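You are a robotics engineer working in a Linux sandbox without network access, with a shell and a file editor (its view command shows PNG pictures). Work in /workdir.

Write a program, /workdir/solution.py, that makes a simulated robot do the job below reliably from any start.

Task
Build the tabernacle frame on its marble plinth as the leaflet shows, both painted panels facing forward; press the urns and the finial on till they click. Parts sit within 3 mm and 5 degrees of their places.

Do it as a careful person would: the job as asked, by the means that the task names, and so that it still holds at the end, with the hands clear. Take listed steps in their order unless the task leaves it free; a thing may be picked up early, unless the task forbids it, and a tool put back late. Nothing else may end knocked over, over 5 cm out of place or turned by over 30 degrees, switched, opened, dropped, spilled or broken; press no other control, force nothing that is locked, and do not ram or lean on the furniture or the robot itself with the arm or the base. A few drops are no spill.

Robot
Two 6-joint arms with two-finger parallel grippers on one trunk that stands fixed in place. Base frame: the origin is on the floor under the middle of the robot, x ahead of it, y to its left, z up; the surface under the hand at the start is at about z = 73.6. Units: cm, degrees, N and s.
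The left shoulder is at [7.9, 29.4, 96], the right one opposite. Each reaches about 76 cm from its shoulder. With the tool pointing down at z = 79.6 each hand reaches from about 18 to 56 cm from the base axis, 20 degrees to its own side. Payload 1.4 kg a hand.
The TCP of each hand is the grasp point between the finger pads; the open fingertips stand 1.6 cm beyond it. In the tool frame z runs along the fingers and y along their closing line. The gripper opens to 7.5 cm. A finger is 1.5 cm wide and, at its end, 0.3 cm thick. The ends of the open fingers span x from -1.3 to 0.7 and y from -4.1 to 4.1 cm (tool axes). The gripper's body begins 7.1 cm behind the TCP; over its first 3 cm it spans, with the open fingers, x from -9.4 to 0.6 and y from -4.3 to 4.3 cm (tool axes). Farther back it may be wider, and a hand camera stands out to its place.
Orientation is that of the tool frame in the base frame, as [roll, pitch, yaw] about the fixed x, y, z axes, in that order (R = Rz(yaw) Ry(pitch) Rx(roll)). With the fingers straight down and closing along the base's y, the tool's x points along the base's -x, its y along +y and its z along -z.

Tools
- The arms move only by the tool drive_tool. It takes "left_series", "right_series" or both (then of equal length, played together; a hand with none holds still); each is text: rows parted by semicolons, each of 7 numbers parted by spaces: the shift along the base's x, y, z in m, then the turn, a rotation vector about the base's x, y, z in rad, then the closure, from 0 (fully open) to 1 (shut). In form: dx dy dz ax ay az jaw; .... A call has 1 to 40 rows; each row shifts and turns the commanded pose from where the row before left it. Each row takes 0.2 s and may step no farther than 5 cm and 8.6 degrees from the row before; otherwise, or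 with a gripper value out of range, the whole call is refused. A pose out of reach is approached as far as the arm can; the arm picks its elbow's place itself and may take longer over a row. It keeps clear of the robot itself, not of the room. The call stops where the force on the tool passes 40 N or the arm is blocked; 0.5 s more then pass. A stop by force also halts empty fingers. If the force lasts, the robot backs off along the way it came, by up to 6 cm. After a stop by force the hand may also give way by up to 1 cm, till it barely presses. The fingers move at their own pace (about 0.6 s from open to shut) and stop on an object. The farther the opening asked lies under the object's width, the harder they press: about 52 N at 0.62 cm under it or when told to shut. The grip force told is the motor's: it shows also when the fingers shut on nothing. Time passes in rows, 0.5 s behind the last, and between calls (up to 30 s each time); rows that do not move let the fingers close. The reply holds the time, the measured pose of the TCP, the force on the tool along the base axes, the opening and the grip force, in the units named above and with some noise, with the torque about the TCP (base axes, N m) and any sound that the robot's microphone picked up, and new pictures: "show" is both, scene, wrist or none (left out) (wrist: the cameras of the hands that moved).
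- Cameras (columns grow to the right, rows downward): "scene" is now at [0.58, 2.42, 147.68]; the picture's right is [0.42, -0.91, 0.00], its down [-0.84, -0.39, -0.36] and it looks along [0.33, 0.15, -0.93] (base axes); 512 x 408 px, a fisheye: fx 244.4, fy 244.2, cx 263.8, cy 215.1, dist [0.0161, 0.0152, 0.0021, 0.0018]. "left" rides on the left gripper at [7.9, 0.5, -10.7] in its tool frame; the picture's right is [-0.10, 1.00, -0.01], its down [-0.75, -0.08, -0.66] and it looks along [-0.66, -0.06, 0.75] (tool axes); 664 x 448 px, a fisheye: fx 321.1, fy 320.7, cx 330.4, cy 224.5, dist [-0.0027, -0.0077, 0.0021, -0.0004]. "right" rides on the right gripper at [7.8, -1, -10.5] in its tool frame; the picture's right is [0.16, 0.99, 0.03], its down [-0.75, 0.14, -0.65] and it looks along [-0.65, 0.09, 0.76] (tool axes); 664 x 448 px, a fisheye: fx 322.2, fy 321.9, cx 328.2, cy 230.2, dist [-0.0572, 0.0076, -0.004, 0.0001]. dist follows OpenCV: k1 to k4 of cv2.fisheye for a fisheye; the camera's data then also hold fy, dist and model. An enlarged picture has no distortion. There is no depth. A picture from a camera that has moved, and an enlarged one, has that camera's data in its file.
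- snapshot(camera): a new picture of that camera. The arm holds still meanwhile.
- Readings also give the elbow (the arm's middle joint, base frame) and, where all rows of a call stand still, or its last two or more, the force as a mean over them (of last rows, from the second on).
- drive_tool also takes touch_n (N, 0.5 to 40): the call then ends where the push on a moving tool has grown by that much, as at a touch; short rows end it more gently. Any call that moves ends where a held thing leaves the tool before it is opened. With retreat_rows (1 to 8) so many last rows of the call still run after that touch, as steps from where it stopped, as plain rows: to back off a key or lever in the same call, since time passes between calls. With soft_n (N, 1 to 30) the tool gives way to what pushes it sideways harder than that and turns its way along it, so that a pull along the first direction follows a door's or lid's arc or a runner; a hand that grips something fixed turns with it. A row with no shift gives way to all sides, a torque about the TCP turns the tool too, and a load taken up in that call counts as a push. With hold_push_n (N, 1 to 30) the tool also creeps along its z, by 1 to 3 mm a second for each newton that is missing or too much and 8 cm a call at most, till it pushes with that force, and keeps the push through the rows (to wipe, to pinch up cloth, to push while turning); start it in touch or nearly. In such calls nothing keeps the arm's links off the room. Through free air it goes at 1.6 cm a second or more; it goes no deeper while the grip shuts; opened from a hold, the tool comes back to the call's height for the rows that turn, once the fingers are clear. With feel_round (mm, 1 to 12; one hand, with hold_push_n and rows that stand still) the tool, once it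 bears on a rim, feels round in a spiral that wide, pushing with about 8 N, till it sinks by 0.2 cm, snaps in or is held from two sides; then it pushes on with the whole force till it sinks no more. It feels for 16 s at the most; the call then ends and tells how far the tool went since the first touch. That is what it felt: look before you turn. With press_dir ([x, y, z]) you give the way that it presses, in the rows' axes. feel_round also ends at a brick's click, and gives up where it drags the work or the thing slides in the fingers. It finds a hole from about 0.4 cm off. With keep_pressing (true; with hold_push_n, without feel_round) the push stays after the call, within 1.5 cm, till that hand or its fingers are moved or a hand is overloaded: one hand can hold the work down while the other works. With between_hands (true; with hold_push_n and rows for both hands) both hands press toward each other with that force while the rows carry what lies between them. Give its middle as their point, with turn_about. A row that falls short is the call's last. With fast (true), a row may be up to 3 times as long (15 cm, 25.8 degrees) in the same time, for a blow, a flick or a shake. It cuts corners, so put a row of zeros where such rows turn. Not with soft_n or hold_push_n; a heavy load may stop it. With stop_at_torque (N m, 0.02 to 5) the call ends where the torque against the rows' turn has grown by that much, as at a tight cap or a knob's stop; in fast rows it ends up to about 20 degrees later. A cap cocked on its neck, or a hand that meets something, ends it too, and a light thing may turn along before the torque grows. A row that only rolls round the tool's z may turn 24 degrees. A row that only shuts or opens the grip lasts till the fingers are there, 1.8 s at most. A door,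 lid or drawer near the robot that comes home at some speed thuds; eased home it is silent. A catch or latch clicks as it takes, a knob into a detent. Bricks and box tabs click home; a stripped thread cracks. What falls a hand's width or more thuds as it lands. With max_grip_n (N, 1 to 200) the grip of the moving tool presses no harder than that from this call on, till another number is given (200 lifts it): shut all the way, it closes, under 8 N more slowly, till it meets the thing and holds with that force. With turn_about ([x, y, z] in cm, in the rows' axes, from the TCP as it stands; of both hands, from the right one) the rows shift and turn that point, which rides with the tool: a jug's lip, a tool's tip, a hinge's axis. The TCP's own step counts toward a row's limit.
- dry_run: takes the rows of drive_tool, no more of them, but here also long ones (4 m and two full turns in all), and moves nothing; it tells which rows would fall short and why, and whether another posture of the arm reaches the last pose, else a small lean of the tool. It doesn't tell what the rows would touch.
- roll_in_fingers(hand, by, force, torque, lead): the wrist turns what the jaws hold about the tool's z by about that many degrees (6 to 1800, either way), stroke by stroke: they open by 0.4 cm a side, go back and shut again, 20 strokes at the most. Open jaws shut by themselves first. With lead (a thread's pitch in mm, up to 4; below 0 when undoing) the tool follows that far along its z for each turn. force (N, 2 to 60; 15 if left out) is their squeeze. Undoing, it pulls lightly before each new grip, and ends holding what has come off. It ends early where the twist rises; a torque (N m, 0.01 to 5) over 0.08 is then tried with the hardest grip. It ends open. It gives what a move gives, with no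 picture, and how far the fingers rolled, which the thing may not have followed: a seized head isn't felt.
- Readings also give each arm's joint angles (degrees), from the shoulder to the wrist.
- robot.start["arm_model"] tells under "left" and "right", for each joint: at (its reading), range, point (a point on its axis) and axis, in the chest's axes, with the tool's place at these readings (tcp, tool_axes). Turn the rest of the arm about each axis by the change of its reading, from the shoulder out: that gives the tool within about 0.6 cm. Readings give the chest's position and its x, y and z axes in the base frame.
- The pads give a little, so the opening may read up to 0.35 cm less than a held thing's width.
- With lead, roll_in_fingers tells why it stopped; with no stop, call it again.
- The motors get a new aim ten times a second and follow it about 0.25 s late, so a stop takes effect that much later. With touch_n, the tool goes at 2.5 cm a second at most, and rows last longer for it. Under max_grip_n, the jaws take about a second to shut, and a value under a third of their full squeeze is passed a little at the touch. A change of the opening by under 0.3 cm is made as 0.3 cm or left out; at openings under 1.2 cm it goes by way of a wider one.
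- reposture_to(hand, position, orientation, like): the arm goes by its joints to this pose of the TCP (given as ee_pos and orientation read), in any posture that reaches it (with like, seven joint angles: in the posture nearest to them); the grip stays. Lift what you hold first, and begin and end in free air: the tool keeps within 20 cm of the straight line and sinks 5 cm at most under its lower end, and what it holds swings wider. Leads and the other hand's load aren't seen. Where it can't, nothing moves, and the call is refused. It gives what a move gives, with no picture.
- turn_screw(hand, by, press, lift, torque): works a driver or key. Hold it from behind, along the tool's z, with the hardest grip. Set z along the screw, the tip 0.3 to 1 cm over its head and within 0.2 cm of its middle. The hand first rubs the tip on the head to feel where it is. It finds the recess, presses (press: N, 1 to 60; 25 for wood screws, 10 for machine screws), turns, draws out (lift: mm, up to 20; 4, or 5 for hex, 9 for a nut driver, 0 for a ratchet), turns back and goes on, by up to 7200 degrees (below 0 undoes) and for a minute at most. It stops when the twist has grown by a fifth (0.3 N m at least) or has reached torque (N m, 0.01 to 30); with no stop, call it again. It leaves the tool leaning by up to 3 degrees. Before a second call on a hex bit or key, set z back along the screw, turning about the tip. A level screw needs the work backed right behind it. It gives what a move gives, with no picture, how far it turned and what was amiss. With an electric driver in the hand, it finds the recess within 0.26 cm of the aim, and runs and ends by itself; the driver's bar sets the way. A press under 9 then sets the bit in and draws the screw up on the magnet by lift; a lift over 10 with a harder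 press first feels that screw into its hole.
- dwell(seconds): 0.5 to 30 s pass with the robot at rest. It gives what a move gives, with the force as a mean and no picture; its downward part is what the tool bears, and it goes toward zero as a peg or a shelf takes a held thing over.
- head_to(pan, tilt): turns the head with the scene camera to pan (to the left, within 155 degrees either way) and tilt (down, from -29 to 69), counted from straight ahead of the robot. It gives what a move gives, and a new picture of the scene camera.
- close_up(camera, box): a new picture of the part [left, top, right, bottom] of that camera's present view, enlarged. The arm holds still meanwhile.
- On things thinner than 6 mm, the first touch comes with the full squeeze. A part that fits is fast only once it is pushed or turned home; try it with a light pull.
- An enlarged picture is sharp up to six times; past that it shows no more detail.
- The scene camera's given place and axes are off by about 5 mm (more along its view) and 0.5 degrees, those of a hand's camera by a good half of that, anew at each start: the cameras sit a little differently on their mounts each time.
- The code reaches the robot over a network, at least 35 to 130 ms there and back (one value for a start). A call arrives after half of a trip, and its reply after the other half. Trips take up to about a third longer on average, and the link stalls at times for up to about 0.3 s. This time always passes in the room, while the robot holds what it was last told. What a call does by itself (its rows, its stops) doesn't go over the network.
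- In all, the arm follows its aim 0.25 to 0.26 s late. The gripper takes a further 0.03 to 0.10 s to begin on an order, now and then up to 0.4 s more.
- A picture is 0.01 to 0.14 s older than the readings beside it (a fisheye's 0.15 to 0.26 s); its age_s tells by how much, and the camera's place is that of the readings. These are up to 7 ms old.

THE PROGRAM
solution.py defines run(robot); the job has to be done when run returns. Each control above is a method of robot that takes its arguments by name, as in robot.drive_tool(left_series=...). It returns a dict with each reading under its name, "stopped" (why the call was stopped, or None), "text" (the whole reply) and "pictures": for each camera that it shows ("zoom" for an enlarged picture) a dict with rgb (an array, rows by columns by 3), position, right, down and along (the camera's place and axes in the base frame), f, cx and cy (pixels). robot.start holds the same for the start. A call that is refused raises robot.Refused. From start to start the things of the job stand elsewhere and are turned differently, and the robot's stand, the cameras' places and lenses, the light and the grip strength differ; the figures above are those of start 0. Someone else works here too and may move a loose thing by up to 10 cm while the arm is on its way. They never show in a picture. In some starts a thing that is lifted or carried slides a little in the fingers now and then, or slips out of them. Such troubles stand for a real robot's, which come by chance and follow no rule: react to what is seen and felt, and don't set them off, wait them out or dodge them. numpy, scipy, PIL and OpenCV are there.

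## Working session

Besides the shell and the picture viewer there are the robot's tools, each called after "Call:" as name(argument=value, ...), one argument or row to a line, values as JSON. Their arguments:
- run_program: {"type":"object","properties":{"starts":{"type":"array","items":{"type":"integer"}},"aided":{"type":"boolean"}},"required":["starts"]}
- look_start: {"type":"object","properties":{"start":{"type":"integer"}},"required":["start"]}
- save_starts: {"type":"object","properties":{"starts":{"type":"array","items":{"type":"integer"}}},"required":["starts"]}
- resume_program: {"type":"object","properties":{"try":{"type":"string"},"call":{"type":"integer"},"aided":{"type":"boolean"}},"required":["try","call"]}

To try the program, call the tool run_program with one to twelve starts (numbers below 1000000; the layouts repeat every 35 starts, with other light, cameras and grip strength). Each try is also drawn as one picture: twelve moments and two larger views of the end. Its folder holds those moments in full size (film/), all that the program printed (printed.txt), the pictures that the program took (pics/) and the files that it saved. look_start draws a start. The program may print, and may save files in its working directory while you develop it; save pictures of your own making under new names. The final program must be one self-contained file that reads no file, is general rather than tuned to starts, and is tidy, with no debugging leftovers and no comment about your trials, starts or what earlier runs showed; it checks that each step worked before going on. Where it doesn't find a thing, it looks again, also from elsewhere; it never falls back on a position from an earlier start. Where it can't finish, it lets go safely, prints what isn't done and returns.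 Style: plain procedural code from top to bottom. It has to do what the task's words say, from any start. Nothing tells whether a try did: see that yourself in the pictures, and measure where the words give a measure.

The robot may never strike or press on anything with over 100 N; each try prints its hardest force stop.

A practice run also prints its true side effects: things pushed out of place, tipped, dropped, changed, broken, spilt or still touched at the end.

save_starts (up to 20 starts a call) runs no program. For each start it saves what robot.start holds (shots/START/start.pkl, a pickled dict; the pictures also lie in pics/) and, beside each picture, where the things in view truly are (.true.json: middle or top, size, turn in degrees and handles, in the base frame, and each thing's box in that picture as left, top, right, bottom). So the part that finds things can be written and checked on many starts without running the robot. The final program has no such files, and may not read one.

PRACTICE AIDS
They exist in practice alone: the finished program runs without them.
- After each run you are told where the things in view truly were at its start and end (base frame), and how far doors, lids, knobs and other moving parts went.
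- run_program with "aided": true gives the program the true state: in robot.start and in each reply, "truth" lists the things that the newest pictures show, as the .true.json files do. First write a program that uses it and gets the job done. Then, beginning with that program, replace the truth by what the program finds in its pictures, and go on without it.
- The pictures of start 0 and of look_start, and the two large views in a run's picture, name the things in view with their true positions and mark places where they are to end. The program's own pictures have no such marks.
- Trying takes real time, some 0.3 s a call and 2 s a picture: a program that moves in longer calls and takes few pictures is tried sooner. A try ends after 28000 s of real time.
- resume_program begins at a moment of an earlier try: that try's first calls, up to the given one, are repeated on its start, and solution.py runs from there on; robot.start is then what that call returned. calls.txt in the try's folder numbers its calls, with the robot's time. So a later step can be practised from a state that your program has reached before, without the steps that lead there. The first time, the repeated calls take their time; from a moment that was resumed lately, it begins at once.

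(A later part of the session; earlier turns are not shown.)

```bash
cd /workdir && wc -l src/*.py && cat src/80_plan.py
```

```text
    16 src/00_head.py
    61 src/10_geom.py
   113 src/20_shapes.py
   124 src/25_kit.py
   210 src/30_camera.py
    98 src/40_fit.py
   223 src/50_find.py
   160 src/60_arm.py
    68 src/62_body.py
   254 src/65_move.py
   166 src/70_look.py
   262 src/80_plan.py
   168 src/82_stock.py
   325 src/85_skill.py
   105 src/90_run.py
  2353 total

# ---------------------------------------------------------------- choosing grips

# The leaflet's steps after the plinth: kind, place along the plinth, height of its foot,
# and how far it slides down onto its seat.
STEPS = [[('apron', 0, 1.4, 0.6)], [('pedestal', end * SPAN, 2, 1.2) for end in ENDS], [('sill', 0, 5, 2)],
         [('base', end * SPAN, 6.2, 0.8) for end in ENDS], [('column', end * SPAN, 7.8, 0.9) for end in ENDS],
         [('landscape', 0, 5.4, 0.8)], [('capital', end * SPAN, 17, 2.5) for end in ENDS], [('frieze', 0, 18.6, 0.9)],
         [('cornice', 0, 20.8, 1.9)], [('pediment', 0, 21.8, 0.8)],
         [('finial', 0, 25.4, 0.9)], [('urn', end * URN_SPAN, 21.8, 0.9) for end in ENDS]]

# A capital is let go this far up its peg, as the landscape leaves the fingers no room lower down.
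SLIDE = {'capital': 1.1}

ONE_WAY, TWO_WAYS, FOUR_WAYS, ALL_ROUND = ([yaw * Z for yaw in range(0, 360, step)] for step in (360, 180, 90, 30))

# Where the fingers can pinch each kind: x, z, the height of the face below, the width,
# the turns of the closing line from y, and how much less that pinch is liked.
PINCHES = {
    'apron': [(x, 2.5, 0, 0.8, TWO_WAYS, abs(x) / 3) for x in (0, -3.8, 3.8)],
    'landscape': [(x, z, 0, 1, TWO_WAYS, abs(x) / 3) for x in (0, -3.8, 3.8) for z in (11.7, 8)],
    'sill': [(x, 0.6, 0, 5.2, TWO_WAYS if x else ONE_WAY, x / 2) for x in (0, 4, 8)],
    'cornice': [(x, 0.55, 0, 5.6, TWO_WAYS if x else ONE_WAY, x / 2) for x in (0, 4, 8)]
    + [(TENON_SPAN, 1.45, 1, 0.8, FOUR_WAYS, 10)],
    'frieze': [(x, 1.2, 0, 3.8, TWO_WAYS if x else ONE_WAY, x / 2) for x in (0, 3.5, 7)]
    + [(URN_SPAN, 3.1, 2.2, 0.8, ALL_ROUND, 20)],
    'pediment': [(0, 1.9, 0, 2.4, ONE_WAY, 0), (3, 1.3, 0, 2.4, TWO_WAYS, 1), (5.4, 0.6, 0, 2.4, TWO_WAYS, 20),
                 (0, 4.05, 3.6, 0.8, ALL_ROUND[:6], 12)],
    'column': [(0, z, 0, 2.12 - 0.03 * z, ONE_WAY, abs(z - 6) / 4) for z in (8, 6, 3.5)],
    'pedestal': [(0, 1.9, 0, 3.8, ONE_WAY, 0)]
    + [(0, z, 3, 0.8, [yaw * Z for yaw in range(0, 90, 15)], cost) for z, cost in ((3.9, 5), (4.35, 12))],
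    'capital': [(0, 1.2, 0, 3, ONE_WAY, 0)],
    'base': [(0, 0.6, 0, 3.04, ONE_WAY, 0), (0, 2.05, 1.6, 0.8, ONE_WAY, 8)],
    'urn': [(0, 2.2, 0, 2.38, ONE_WAY, 0), (0, 1.75, -9, 3.5, [90 * X, -90 * X], 8)],
    'finial': [(0, 1.4, 0, 2, ONE_WAY, 0), (0, 1.48, -9, 2.97, [90 * X, -90 * X], 8)],
}
SLOPES = [*range(-180, 180, 10), -58, -55, -45, 45, 55, 58]
PANELS, PRESSED = ('apron', 'landscape'), ('urn', 'finial')

# Some parts can be taken askew by up to three times these turns; they right themselves between the pads.
SLANTS = {'apron': [3.5 * X, 4.5 * Z], 'landscape': [1.5 * X, 3 * Z], 'capital': [7 * Z],
          'pedestal': [7 * Z, 11 * X], 'base': [5.5 * X], 'pediment': [7 * Z], 'urn': [7 * X], 'finial': [7 * X]}
BACK_OFF, LIFT = 4.5, 3.5
HARDEST_PUSH = 30


def opening_for(width):
    return np.clip(1.15 * width + 1.1, 2.8, FULL_OPENING)


def grips(kind, form, scale, eye):
    """Tool poses in a part's frame, with their widths and costs; a column seen end on would not show its lean."""
    found, part = [], {'shape': form, 'pose': np.eye(4)}
    for x, z, ledge, width, spins, cost in PINCHES[kind]:
        shallow = z - ledge < 1
        slopes = [slope for slope in SLOPES if abs(slope) <= (0 if ledge < 0 else 60 if ledge else 180)]
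        for spin, slope, short in itertools.product(spins, slopes, [1.25] if shallow else [0, 0.7, 1.25]):
            tool = shift([x * scale, 0, z * scale]) @ turn(spin) @ turn(slope * Y) @ DOWN @ shift(-short * Z)
            finger = placed_balls(tool, FINGER)
            too_low = max(ledge * scale + 0.15 - (finger[:, 2] - finger[:, 3]).min(), 0) if abs(slope) <= 50 else 0
            if too_low < 0.45 and gaps(placed_balls(tool, PALM), [part], 1).min() > 0.3:
                end_on = 12 * np.exp(-(angle(tool[:3, :3] @ eye, Z) / 17) ** 2) * (kind == 'column')
                insecure = (short + too_low - 0.6 * shallow) ** 2
                found.append((shift(too_low * Z) @ tool, width * scale, cost + end_on + insecure))
    return [np.array(column) for column in zip(*found)]


def symmetries(kind):
    return hinge(0 * Z, 2, np.arange(0, 360, 360 / (FOLDS[kind] or 24)))


def approaches(tools):
    """The poses that a tool passes just before and after it grips or lets go."""
    return np.stack([tools, shift(LIFT / 2 * Z) @ tools, shift(LIFT * Z) @ tools,
                     tools @ shift(-BACK_OFF / 2 * Z), tools @ shift(-BACK_OFF * Z)], -3)


def tool_costs(arm, tools, opening, things, floor):
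    """How awkward these tool poses are for an arm to grip or let go in; infinite where it cannot."""
    costs = np.full(len(tools), np.inf)
    hand = hand_balls(arm, opening)
    above_floor = (tools[:, 2, :3] @ hand[:, :3].T + tools[:, 2, 3:] - 1.2 * hand[:, 3]).min(1) > floor
    usable = np.flatnonzero(above_floor & (tools[:, 2, 2] < 0.2) & (np.abs(tools[:, 2, 1]) < 0.6))
    usable = usable[joints_for(arm, tools[usable])[1] > 2]
    joints, room = joints_for(arm, approaches(tools[usable]))
    room = np.minimum(room, 2 * wrist_reach(arm, joints) - 13).min(1)
    usable, joints, room = usable[room > 2], joints[room > 2], room[room > 2]
    if len(usable):
        balls = arm_balls(arm, joints.reshape(-1, 6), opening)
        apart, margins = arm_gaps(arm, balls, things, 1.8), np.clip(0.25 * balls[:, 3:, 3], 0.1, 0.6)
        least, spare = (gap.reshape(len(usable), -1).min(1) for gap in (apart - margins / 2, apart - margins))
        sight, bend = tools[usable, :3, :3] @ -arm['mount'][:3, 3], joints[..., 2].min(1) - arm['crook']
        tight = np.where(least > 0, 2.5 * np.maximum(1.2 - spare, 0) ** 2 + 40 * np.maximum(-spare, 0), np.inf)
        strained = 16 * np.exp(-room / 4) + (np.maximum(30 - bend, 0) / 8) ** 2 + (joints[:, 0, 4] / 50 - 1.8) ** 2
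        tilted = angle(sight, -Z) / 90 + (angle(tools[usable, :3, 2], -Z) / 55) ** 2 + 6 * np.abs(tools[usable, 2, 1])
        costs[usable] = tight + strained + tilted + 15 * np.maximum(unit(sight)[:, 2], 0)
    return costs


def bites(form, tools):
    """How far before and behind a panel's middle the fingers' middle passes, where the pads would meet it."""
    x, y, z, _ = np.moveaxis(placed_balls(tools, FINGER * [1, 0, 1, 0]), -1, 0)
    met = (np.abs(x) < form['size'][0] / 2 + 0.2) & (z < form['size'][2] + 0.2)
    return np.where(met, y, y[:, :1]).min(1), np.where(met, y, y[:, :1]).max(1)


def grip_table(world, part, at, choices, slants=(), offsets=(0,)):
    """For each arm and each of the grips, its cost on a part in this pose, and the tool pose that has it."""
    upright, widths, _ = choices
    spins, variants = hinge(0 * Z, 2, heading(upright[:, :3, 1] + 1e-6 * Y) - 90), []
    for offset, *counts in itertools.product(offsets, *[range(-3, 4)] * len(slants)):
        askew = spins @ turn(counts @ np.reshape(slants, (-1, 3))) @ inverse(spins) @ upright
        askew[:, :3, 3] = upright[:, :3, 3]
        before, behind = bites(part['shape'], askew) if slants and part['kind'] in PANELS else (0 * widths,) * 2
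        askew[:, :3, 3] += offset * askew[:, :3, 1] - np.outer(before + behind, Y / 2)
        cost = sum(2 * abs(k) + k * k for k in counts) + 10 * abs(offset) + 10 * (behind - before)
        variants += [(at @ turned_round @ askew, cost) for turned_round in symmetries(part['kind'])]
    tools, extra = map(np.array, zip(*variants))
    mat = world['mat']
    floor = min(mat['pose'][2, 3], moved(at, part['shape']['corners'])[:, 2].min())
    things = obstacles(world, part, world['table'], mat if floor > mat['pose'][2, 3] - 0.1 else None)
    costs = np.array([extra, extra])
    for (side, arm), width in itertools.product(enumerate(world['arms']), set(widths.round(1))):
        some = widths.round(1) == width
        batches = np.array_split(tools[:, some].reshape(-1, 4, 4), len(tools) * some.sum() // 4000 + 1)
        found = [tool_costs(arm, batch, opening_for(width), things, floor) for batch in batches]
        costs[side][:, some] += np.concatenate(found).reshape(len(tools), -1)
    return costs.min(1), tools[costs.argmin(1), np.arange(len(widths))]


def free_places(world, part, count, rests, shunned=()):
    """Poses in which a part can lie on the mat with room around it; those between the arms come first."""
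    form, mat = part['shape'], world['mat']
    spots = moved(mat['pose'], world['scale'] * np.mgrid[-46:47:2, -22:8:2, 0:1].reshape(3, -1).T)
    half = np.where(form['size'] == form['size'].max(), form['size'] / 2 - 1, 0)
    for rest in rests:
        folds = FOLDS[part['kind']] if abs(turn(rest)[2, 2]) > 0.99 else 1
        for yaw in np.arange(0, 360 / folds, 30) if folds else [0]:
            axes = (turn(yaw * Z) @ turn(rest))[:3, :3]
            balls = table((spots[:, None] + np.linspace(-half, half, 7) @ axes.T * [1, 1, 0]).reshape(-1, 3) + Z, 2)
            room = np.minimum(gaps(balls, without(blockers(world), part, mat), 6), -beyond_mat(world, balls[:, :3]).max(1))
            room = np.minimum(room, gaps(balls, shunned, 20) - 10).reshape(len(spots), -1).min(1)
            worth = np.where(room > 2, room - 0.4 * cdist(spots, [arm['foot'] for arm in world['arms']]).max(1), -np.inf)
            for _ in range(count):
                if np.isfinite(worth.max()):
                    spot = spots[worth.argmax()]
                    worth[length(spots - spot) < 13] = -np.inf
                    yield settled(world, form, axes, spot)


def pick_table(world, part):
    """The grip table of a part where it lies. Only in a tight spot is it taken off centre, or a panel askew."""
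    kind, slants = part['kind'], SLANTS.get(part['kind'], [])
    easy = grip_table(world, part, part['pose'], world['grips'][kind], [] if kind in PANELS else slants[:1])
    if easy[0].min() < 6:
        return easy
    offsets = [0] if kind in ('apron', 'pedestal') else [-0.4, 0, 0.4]
    return grip_table(world, part, part['pose'], world['grips'][kind], slants, offsets)


def grudges(world, tools):
    """Added costs for tool poses like those that went wrong."""
    costs = np.zeros(tools.shape[:-2])
    for failed in world['failures']:
        apart = (tools - failed)[..., :3, :] / [0.5, 0.5, 0.5, 3]
        costs += 8 * np.exp(-(apart ** 2).sum((-2, -1)))
    return costs


def plan_move(world, part, goals):
    """The cheapest way to bring a part to one of the goals, by way of the mat if need be: its first carry."""
    choices = world['grips'][part['kind']]
    places = [part['pose'], *goals]
    tables = [pick_table(world, part)] + [grip_table(world, part, at, choices) for at in goals]
    if not goals or np.isinf(tables[0][0]).all() or all(np.isinf(costs).all() for costs, _ in tables[1:]):
        return None
    for count, rests, enough in ((0, [], 18), (2, [0 * X], 30), (5, RESTS[part['kind']], np.inf)):
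        for at in free_places(world, part, count, rests):
            places.append(at)
            tables.append(grip_table(world, part, at, choices))
        costs = np.array([costs + grudges(world, tools) + choices[2] / 2 + 3 for costs, tools in tables])
        carries = np.array([(row + costs).min((1, 2)) for row in costs])
        total, after, _ = dijkstra(np.where(np.isfinite(carries), carries, 0), indices=range(1, len(goals) + 1),
                                   return_predecessors=True, min_only=True)
        if total[0] < enough:
            both = costs[0] + costs[after[0]]
            side, grip = np.unravel_index(both.argmin(), both.shape)
            return {'part': part, 'cost': total[0], 'arm': world['arms'][side], 'width': choices[1][grip],
                    'tool': tables[0][1][side, grip], 'grip': choices[0][grip], 'final': after[0] <= len(goals),
                    'place': tables[after[0]][1][side, grip] @ inverse(choices[0][grip])}
    return None


def loose_parts(world, kind=None):
    return [part for part in world['parts'] if 'seat' not in part and kind in (None, part['kind'])]


def plan_aside(world, part, shunned):
    """A carry that takes a part well away from some things."""
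    move = plan_move(world, part, list(free_places(world, part, 4, RESTS[part['kind']][:1], shunned)))
    return move and dict(move, final=False)


def plan_clearing(world, part, goals, depth=2):
    """A carry that takes away a neighbour that keeps the hands from a part or from its goal."""
    ends = [dict(part, pose=at) for at in (part['pose'], *goals)]
    near = [other for other in without(loose_parts(world), part)
            if gaps(table(middle_of(other), other['shape']['radius']), ends, 13) < 12]
    for group in itertools.chain(*(itertools.combinations(near, count) for count in (1, 2, 3))):
        cleared = dict(world, parts=without(world['parts'], *group))
        tables = [pick_table(cleared, part)] + [grip_table(cleared, part, at, world['grips'][part['kind']]) for at in goals]
        if all(np.isfinite(costs).any() for costs, _ in tables):
            for other in group:
                move = plan_aside(world, other, ends + [the_plinth(world)]) or plan_aside(world, other, ends)
                move = move or (depth > 1 and plan_clearing(world, other, [], depth - 1))
                if move:
                    return move
    return None


def plan_rescue(world):
    """A carry that takes a part from where the rising frame would keep the hands from it."""
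    plinth, seats = the_plinth(world), open_seats(world)
    for part in loose_parts(world):
        if not part.get('free') and length(middle_of(part) - middle_of(plinth)) < 28:
            earlier = seats[:max(k for k, seat in enumerate(seats) if seat[0] == part['kind'])]
            frame = [{'shape': world['shapes'][seat[0]], 'pose': seat_pose(world, seat)} for seat in earlier]
            now, then = (pick_table(dict(world, parts=frame_parts(world) + more), part)[0].min() for more in ([], frame))
            part['free'] = not then > now + 6
            move = not part['free'] and plan_aside(world, part, [plinth])
            if move:
                return move
    return None


def plan_step(world, seat):
    """The next carry toward filling a seat."""
    parts, goal = loose_parts(world, seat[0]), shift(SLIDE.get(seat[0], 0) * Z) @ seat_pose(world, seat)
    for plan in (plan_move, plan_clearing):
        moves = list(filter(None, (plan(world, part, [goal]) for part in parts)))
        if moves:
            return min(moves, key=lambda move: move['cost'])
    raise Setback('no hand can bring the %s to its seat' % seat[0])


def plan_press(world, part):
    """The arm and the tool pose in which the joints bend least under a push on a seated part."""
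    tools, widths, _ = world['grips'][part['kind']]
    lowest = (placed_balls(tools, FINGER) @ [0, 0, 1, -1]).min(1)
    tools = tools[(widths == widths[0]) & (lowest > 0.65) & (lowest < 1.4)]
    tools = np.vstack(part['pose'] @ symmetries(part['kind'])[:, None] @ tools)
    options = []
    for arm in world['arms']:
        joints = joints_for(arm, tools)[0]
        lead = HARDEST_PUSH * overdrive(arm, joints, part['pose'][:3, 3])
        beyond = np.maximum(joints + lead - arm['limits'][:, 1] + 2, 0).max(1)
        costs = tool_costs(arm, tools, opening_for(widths[0]), obstacles(world, part), 0)
        costs += np.abs(lead[:, 3:]).max(1) / 2 + beyond + grudges(world, tools)
        options.append((-costs.min(), arm, tools[costs.argmin()], widths[0]))
    if np.isinf(best(options)[0]):
        raise Setback('no hand can press the %s' % part['kind'])
    return best(options)[1:]
```

```bash
cd /workdir && cat src/85_skill.py
```

```text
# ---------------------------------------------------------------- picking and placing

SHUT = 0.3
LIGHT_GRIP, FULL_GRIP = {'apron': 3, 'landscape': 5}, 200
FAIR_LIKENESS, GOOD_LIKENESS = 0.35, 0.5

# Where to try a part on its seat: how far along the line of sight, where the camera is least sure, and across it.
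TRIES = [(0, 0), (0.16, 0), (0, 0.15), (-0.16, 0), (0, -0.15), (0.32, 0), (0.16, 0.16), (0.16, -0.16), (-0.32, 0),
         (-0.16, 0.16), (-0.16, -0.16), (0, 0.3), (0, -0.3)]
LOW_ENOUGH = {'capital': 0.7, 'urn': 0.4, 'finial': 0.4}


def fingers(arm):
    return [{'shape': FINGER_SHAPES[side], 'pose': tool_pose(arm) @ shift(side * (arm['width'] / 2 + 0.12) * Y)}
            for side in ENDS]


def see_held(world, arm, view, guesses=()):
    """Find how the part sits in the fingers, and how well its edges fit; the less expected a pose, the better it must fit."""
    part, tool, camera, mount = arm['held'], tool_pose(arm), view['camera'], true_mount(arm)
    things = blockers(world) + fingers(arm)
    views = [dict(view, balls=without_fingers(view['balls']))] + glance(world, part, things)

    def refit(expected, handicap, slip=np.eye(4)):
        part['pose'], camera['pose'] = tool @ slip @ expected, tool @ mount
        sliding = [freedom([part], tool[:3, 3], [0.2, 0.1, 0.2], [1, 3, 1], tool[:3, :3])] if handicap else []
        fit(views, [part], things, [camera_freedom(view, part)] + sliding, CLOSE_FIT)
        change = mount @ inverse(camera['pose']) @ part['pose'] @ inverse(expected)
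        handicap += min(length(change[:3, 3]) / 10 + length(turn_between(np.eye(4), change)) / 120, 0.18)
        score = likeness(world, views, part, without(things, part)) - handicap
        return score, agreement(views, [part], things)[0], part['pose'], camera['pose']

    tried = [refit(part['in_hand'], 0), refit(part['in_hand'], 0.03)]
    tried += [refit(guess, 0.03 if k else -0.07) for k, guess in enumerate(guesses)]
    if best(tried)[1] < 0.75:
        slips = [shift([x, 0, z]) @ turn(tilt * Y) for x in (-0.7, 0, 0.7) for z in (-0.6, 0, 0.6, 1.2)
                 for tilt in (-12, 0, 12)] + [turn(end * tilt) for end in ENDS for tilt in (12 * X, 12 * Z, 26 * Y)]
        tried += [refit(part['in_hand'], 0.12 / len(views), slip) for slip in slips]
    _, matched, part['pose'], camera['pose'] = best(tried)
    part['in_hand'] = mount @ inverse(camera['pose']) @ part['pose']
    trim_to(arm, camera)
    log('  views', [np.array(agreement([v], [part], things)) for v in views], np.array([t[0] for t in tried[:6]]), len(tried))
    shot(views, world['parts'], part['kind'])
    if arm['width'] < SHUT:
        raise Setback('the %s has slipped out' % part['kind'])
    return matched


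def draw_up(world, arm):
    """Raise the hand while rocking it to and fro, so that a panel does not stay wedged in its rack."""
    tool, shares = tool_pose(arm), np.linspace(0, 1, 37)
    offsets = np.outer(shares, 2.8 * Z) + np.outer(0.4 * np.sqrt(1 - shares) * np.sin(12 * np.pi * shares), tool[:3, 1])
    way = np.array([shift(offset) @ tool for offset in offsets])
    drive(world, arm, readings_for(arm, [tool, *way[joints_for(arm, way)[1] > 0]]), touching=True)
    log('    draw 0', (tool_pose(arm) - tool)[:3, 3], arm['width'])


def close_on(world, arm, part, grip, width):
    """Shut the fingers; gives the part's likely poses in them, from squared up by the pads to as askew as it stood.

    A panel that is taken askew is drawn from its rack under a light grip, as a hard one would wedge it there.
    """
    in_hand = max(inverse(tool_pose(arm)) @ part['pose'] @ symmetries(part['kind']), key=lambda at: np.trace(at @ grip))
    askew = in_hand @ grip
    slant = angle(askew[:3, 1], Y)
    gently = slant > 2.5 and part['kind'] in PANELS
    for _ in range(1 + gently):
        set_opening(world, arm, 0, max_grip_n=LIGHT_GRIP[part['kind']] if gently else FULL_GRIP)
    if not -0.45 < arm['width'] + 0.15 - width < 0.45 + slant / 12:
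        raise Setback('the fingers missed the %s' % part['kind'])
    guesses = [shift(-askew[1, 3] * Y) @ turn(share * np.degrees(np.cross(askew[:3, 1], Y))) @ in_hand
               for share in np.linspace(1, 0, int(slant / 5) + 1)]
    part['in_hand'], arm['held'], arm['pressed'] = guesses[0], part, part if part['kind'] in PRESSED else None
    carry_along(arm)
    if gently:
        draw_up(world, arm)
    return guesses


def pick_up(world, move):
    """Take a part and lift it; tells whether things still lay as the move was planned for."""
    part, arm, count = move['part'], move['arm'], len(world['parts'])
    approach = inverse(part['pose']) @ move['tool']
    arm['opening'] = opening_for(move['width'])
    travel_to(world, arm, move['tool'] @ shift(-BACK_OFF * Z))
    view = look(world, arm)
    if not still_there(world, view, part):
        forget(world, part)
    forget_gone(world, view, [other for other in without(loose_parts(world), part)
                              if length(middle_of(other) - eye_of(view)) < 30])
    if world['ghosts']:
        find_parts(world, view)
        if len(world['parts']) < count:
            raise Setback('a part is not where it was')
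        world['ghosts'] = []
        return False
    home_in(world, arm, part['pose'] @ approach @ shift(-BACK_OFF * Z), 0.5)
    home_in(world, arm, part['pose'] @ approach @ shift(-0.4 * Z), 0.4)
    still_there(world, look(world, arm), part)
    home_in(world, arm, part['pose'] @ approach, 0.15)
    take(world, arm, part, move['grip'], move['width'])
    return True


def take(world, arm, part, grip, width):
    """Grip a part and lift it, and see that it has come along and how it sits in the fingers."""
    stood, height, racked = part['pose'], middle_of(part)[2], part['kind'] in PANELS
    guesses = close_on(world, arm, part, grip, width)
    lift(world, arm, height + LIFT - middle_of(part)[2])
    set_opening(world, arm, 0, max_grip_n=FULL_GRIP)
    view = look(world, arm)
    see_held(world, arm, view, guesses + [inverse(tool_pose(arm)) @ stood] * racked)
    if racked and middle_of(part)[2] < height + 1.7:
        home_in(world, arm, shift((height - middle_of(part)[2]) * Z) @ tool_pose(arm), 0.4)
        let_go(world, arm)
        raise Setback('the %s did not come along' % part['kind'])


def lift(world, arm, height):
    """Raise the held part; where it does not come along, leave it."""
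    start = tool_pose(arm)
    targets = np.array([shift(height * Z + back * unit(arm['foot'] - start[:3, 3])) @ start for back in (0, 0.5, 1, 2, 3)])
    try:
        home_in(world, arm, targets[np.minimum(joints_for(arm, targets)[1], 0).argmax()], 0.8)
    except Setback:
        if arm['width'] > SHUT and (tool_pose(arm) - start)[2, 3] < 1:
            let_go(world, arm)
        raise


def lower(world, arm, goal, depth):
    """Let the held part straight down, shaking it where it catches; gives the height at which it stays."""
    part = arm['held']
    height = (part['pose'] - goal)[2, 3]
    tool, lowest = shift(-height * Z) @ tool_pose(arm), 0 if part['kind'] in SLIDE else -0.4
    for _ in range(8):
        aim, before = max(min(height, depth) - 0.8, lowest), min(height, depth - 0.2)
        glide(world, arm, shift(aim * Z) @ tool, 0.4, touching=True)
        log('    low %.2f'%aim, (part['pose'] - goal)[:3, 3], turn_between(goal, part['pose']).round(1), arm['force'].round())
        if max(aim + 0.35, 0.2) < (part['pose'] - goal)[2, 3] < depth - 0.15 + 0.3 * (part['kind'] in ('pedestal', 'base')):
            wiggle(world, arm, shift(aim * Z) @ tool)
            log('    wig     ', (part['pose'] - goal)[:3, 3], turn_between(goal, part['pose']).round(1), arm['force'].round())
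        height = (part['pose'] - goal)[2, 3]
        if aim == lowest or height > before - 0.15:
            break
    return height


def let_go(world, arm):
    """Open a little for the part to settle, then further; a tilted hand rises as it draws back."""
    glide(world, arm, tool_pose(arm))
    arm['held'] = None
    for opening in (arm['width'] + 0.65, opening_for(arm['width'])):
        set_opening(world, arm, opening, max_grip_n=FULL_GRIP)
    tool = tool_pose(arm)
    way = [tool @ shift(min(1.5 * back, 1.3) * tool[2, 0] * X - back * Z) for back in np.linspace(0, BACK_OFF, 10)]
    last = len(way) - 1 - np.minimum(joints_for(arm, np.array(way[::-1]))[1], -1).argmax()
    drive(world, arm, readings_for(arm, way[:last] + [way[last]] * 3))


def touch_down(world, arm, most):
    """Go on downward till the held part is borne, and let go."""
    tool = tool_pose(arm)
    for depth in np.arange(0.9, most, 0.4):
        glide(world, arm, shift(-depth * Z) @ tool, 0.4, touching=True)
        if (tool - tool_pose(arm))[2, 3] < 0.95 * depth - 0.2:
            break
    let_go(world, arm)


def set_down(world, arm, place):
    """Put the held part on the mat."""
    part = arm['held']
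    travel_to(world, arm, shift(LIFT * Z) @ place @ inverse(part['in_hand']))
    doubt = 0.6 if see_held(world, arm, look(world, arm)) > 0.55 else 3
    home_in(world, arm, shift(doubt * Z) @ place @ inverse(part['in_hand']), 0.3)
    touch_down(world, arm, doubt + 2)
    part['pose'] = settled(world, part['shape'], place[:3, :3], middle_of(part))
    if not still_there(world, look(world, arm, [part]), part):
        raise Setback('the %s did not stay where it was put' % part['kind'])


def insert(world, arm, on_plinth, depth, lead_in):
    """Line the held part up over its seat and let it down; where it meets the rim, try a little aside."""
    part, plinth = arm['held'], the_plinth(world)
    anchor = plinth['pose']

    def tool_for(offset):
        return shift(offset) @ plinth['pose'] @ on_plinth @ inverse(part['in_hand'])

    def check_grip():
        joints, room = joints_for(arm, approaches(tool_for(0 * Z))[:4])
        apart = arm_gaps(arm, arm_balls(arm, joints, arm['width']), obstacles(world, part), 1)
        if room.min() < -1 or apart.min() < -0.3:
            raise Setback('the grip on the %s no longer suits its seat' % part['kind'])

    def see_both():
        move_along(frame_parts(world), anchor @ inverse(plinth['pose']))
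        view = look(world, arm)
        if see_held(world, arm, view) < 0.5:
            raise Setback('the %s has turned in the fingers' % part['kind'])
        if not see_frame(world, view, screens(world, arm)):
            raise Setback('the frame is not where it was')
        check_grip()

    check_grip()
    travel_to(world, arm, tool_for(LIFT * Z + lead_in))
    see_both()
    anchor = plinth['pose']
    swoop(world, arm, tool_for((depth + 0.9) * Z + lead_in / 2), lead_in)
    see_both()
    sight = heading((part['pose'] - tool_pose(arm) @ arm['mount'])[:3, 3])
    for count, (along, across) in enumerate(TRIES):
        aside = moved(turn(sight * Z), [along + 0.08 * (part['kind'] in PRESSED), across, 0])
        hover = aside + (depth + 0.45) * Z
        for share in (1, 0.7, 0.5, 0.5):
            swoop(world, arm, between(tool_pose(arm), tool_for(hover), [share])[0], lead_in)
            see_both()
            goal = plinth['pose'] @ on_plinth
            miss = (part['pose'] - goal)[:3, 3] - hover
            log('    hov', aside, miss, turn_between(goal, part['pose']).round(1), 'sight %.0f' % sight)
            if length(miss[:2]) + abs(turn_between(goal, part['pose'])[2]) * part['shape']['size'][0] / 200 < 0.1:
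                break
        low_enough = max(LOW_ENOUGH.get(part['kind'], 0.27), min(0.27 + 0.1 * count, depth - 0.35, 0.6))
        if lower(world, arm, goal, depth) < low_enough or part.get('clicked'):
            return
        glide(world, arm, tool_for(hover), 0.5, touching=True)
    raise Setback('the %s does not go onto its seat' % part['kind'])


def seating(world, hand_views, part, home, seat):
    """How well the pictures show a part that was let go, and whether it then sits on its seat, not perched or leaning."""
    part['pose'], things, tried = home, blockers(world), []
    scene_views = glance(world, part, things)
    if agreement(hand_views + scene_views, [part], things)[1] < 5 * part['shape']['radius']:
        return FAIR_LIKENESS, True
    rise, lean = seat[3] * world['scale'], np.degrees(min(seat[3] / part['shape']['size'][0], 0.25))
    faults = [shift(height * Z) @ turn(tilt * Y) for height, tilt in ((rise, 0), (rise / 2, lean), (rise / 2, -lean))]
    faults += [turn(end * 9 * X) for end in ENDS if part['kind'] == 'landscape']
    for faulty, offset in enumerate([np.eye(4)] + faults):
        part['pose'], views = home @ offset, [dict(view, camera=dict(view['camera'])) for view in hand_views]
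        free = freedom([part], part['pose'][:3, 3], *((0.3, 6) if faulty else ([0.06, 0.06, 0.04], 1)))
        fit(views + scene_views, [part], things, [free, *map(camera_freedom, views)], CLOSE_FIT[not faulty:])
        score = likeness(world, views + scene_views, part, without(things, part))
        tried.append((score - 0.2 * bool(faulty), part['pose']))
    score, part['pose'] = best(tried)
    log('   seen', np.array([t[0] for t in tried]), middle_of(part) - middle_of(dict(part, pose=home)), turn_between(home, part['pose']), len(hand_views), len(scene_views))
    shot(hand_views + scene_views, world['parts'], 'after')
    astray = length(middle_of(part) - moved(home, part['shape']['middle']))
    return score, astray < 0.4 and angle(part['pose'][:3, 2], Z) < 5


def seat_part(world, arm, place, seat):
    part, plinth = arm['held'], the_plinth(world)
    on_plinth, slide = inverse(plinth['pose']) @ place, SLIDE.get(part['kind'], 0)
    clear_of_apron = 0.7 * np.sign(seat[1]) * plinth['pose'][:3, 0] * (part['kind'] == 'pedestal')
    try:
        insert(world, arm, on_plinth, seat[3] * world['scale'] - slide, clear_of_apron)
    except Setback as why:
        if arm['width'] > SHUT or length((part['pose'] - place)[:3, 3]) > LIFT + 1:
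            glide(world, arm, shift(clear_of_apron) @ tool_pose(arm))
            raise
        print('Over its seat:', why)
    let_go(world, arm)
    home = shift(-slide * Z) @ plinth['pose'] @ on_plinth
    score, seated = seating(world, [look(world, arm, [part])], part, home, seat)
    if score < GOOD_LIKENESS or not seated:
        park(world, arm)
        score, seated = seating(world, [], part, home, seat)
    if score < FAIR_LIKENESS or not seated:
        raise Setback('the %s does not sit on its seat' % part['kind'])
    part['pose'], part['seat'] = home, seat


def press_home(world, part):
    """Grip a seated part and push it straight down, harder and harder till it clicks."""
    part['presses'] = part.get('presses', 0) + 1
    arm, tool, width = plan_press(world, part)
    grip, arm['opening'] = inverse(part['pose']) @ tool, opening_for(width)
    park(world, other_arm(world, arm))
    world['failures'].append(tool)
    travel_to(world, arm, tool @ shift(-BACK_OFF * Z))
    if not see_frame(world, look(world, arm), blockers(world)):
        raise Setback('the frame is not where it was')
    home = part['pose']
    home_in(world, arm, home @ grip, 0.15)
    close_on(world, arm, part, grip, width)
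    tool = tool_pose(arm)

    def push(newtons, sunk, touching):
        joints = solve_joints(arm, readings_for(arm, [shift(-depth * Z) @ tool for depth in sunk]))[0]
        lead = np.array(newtons)[:, None] * overdrive(arm, joints, home[:3, 3])
        drive(world, arm, link_poses(arm, joints + lead)[-1], touching)

    try:
        for force in range(6, HARDEST_PUSH + 1, 3):
            push([force - 2, force - 1, force, force, force], [(tool - tool_pose(arm))[2, 3]], True)
            log('    press', force, (part['pose'] - home)[:3, 3], turn_between(tool, tool_pose(arm)).round(1), arm['force'].round(1))
            if part.get('clicked'):
                break
        push(np.linspace(force, 0.5, 10), np.linspace((tool - tool_pose(arm))[2, 3], 0.1, 10), False)
    finally:
        arm['held'], part['pose'] = None, home
    let_go(world, arm)
    if not part.get('clicked'):
        raise Setback('the %s has not clicked on' % part['kind'])
    world['failures'].pop()


def put_away(world, arm):
    """Put the held part down wherever its present grip allows."""
    part, side = arm['held'], int(arm is world['arms'][1])
    grip = [inverse(part['in_hand'])[None], np.array([arm['width']]), None]
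    hanging = turn_between(np.eye(4), DOWN @ part['in_hand'])
    for rest in RESTS[part['kind']] + [hanging]:
        tables = [grip_table(world, part, shift(0.5 * Z) @ at, grip) for at in free_places(world, part, 5, [rest])]
        worth, tool = best([(-np.inf, None)] + [(-costs[side, 0] - grudges(world, tools[side, 0]), tools[side, 0])
                                                for costs, tools in tables])
        if np.isfinite(worth):
            world['failures'].append(tool)
            set_down(world, arm, shift(-0.5 * Z) @ tool @ part['in_hand'])
            world['failures'].pop()
            return
    raise Setback('there is no room to put the %s down' % part['kind'])
```

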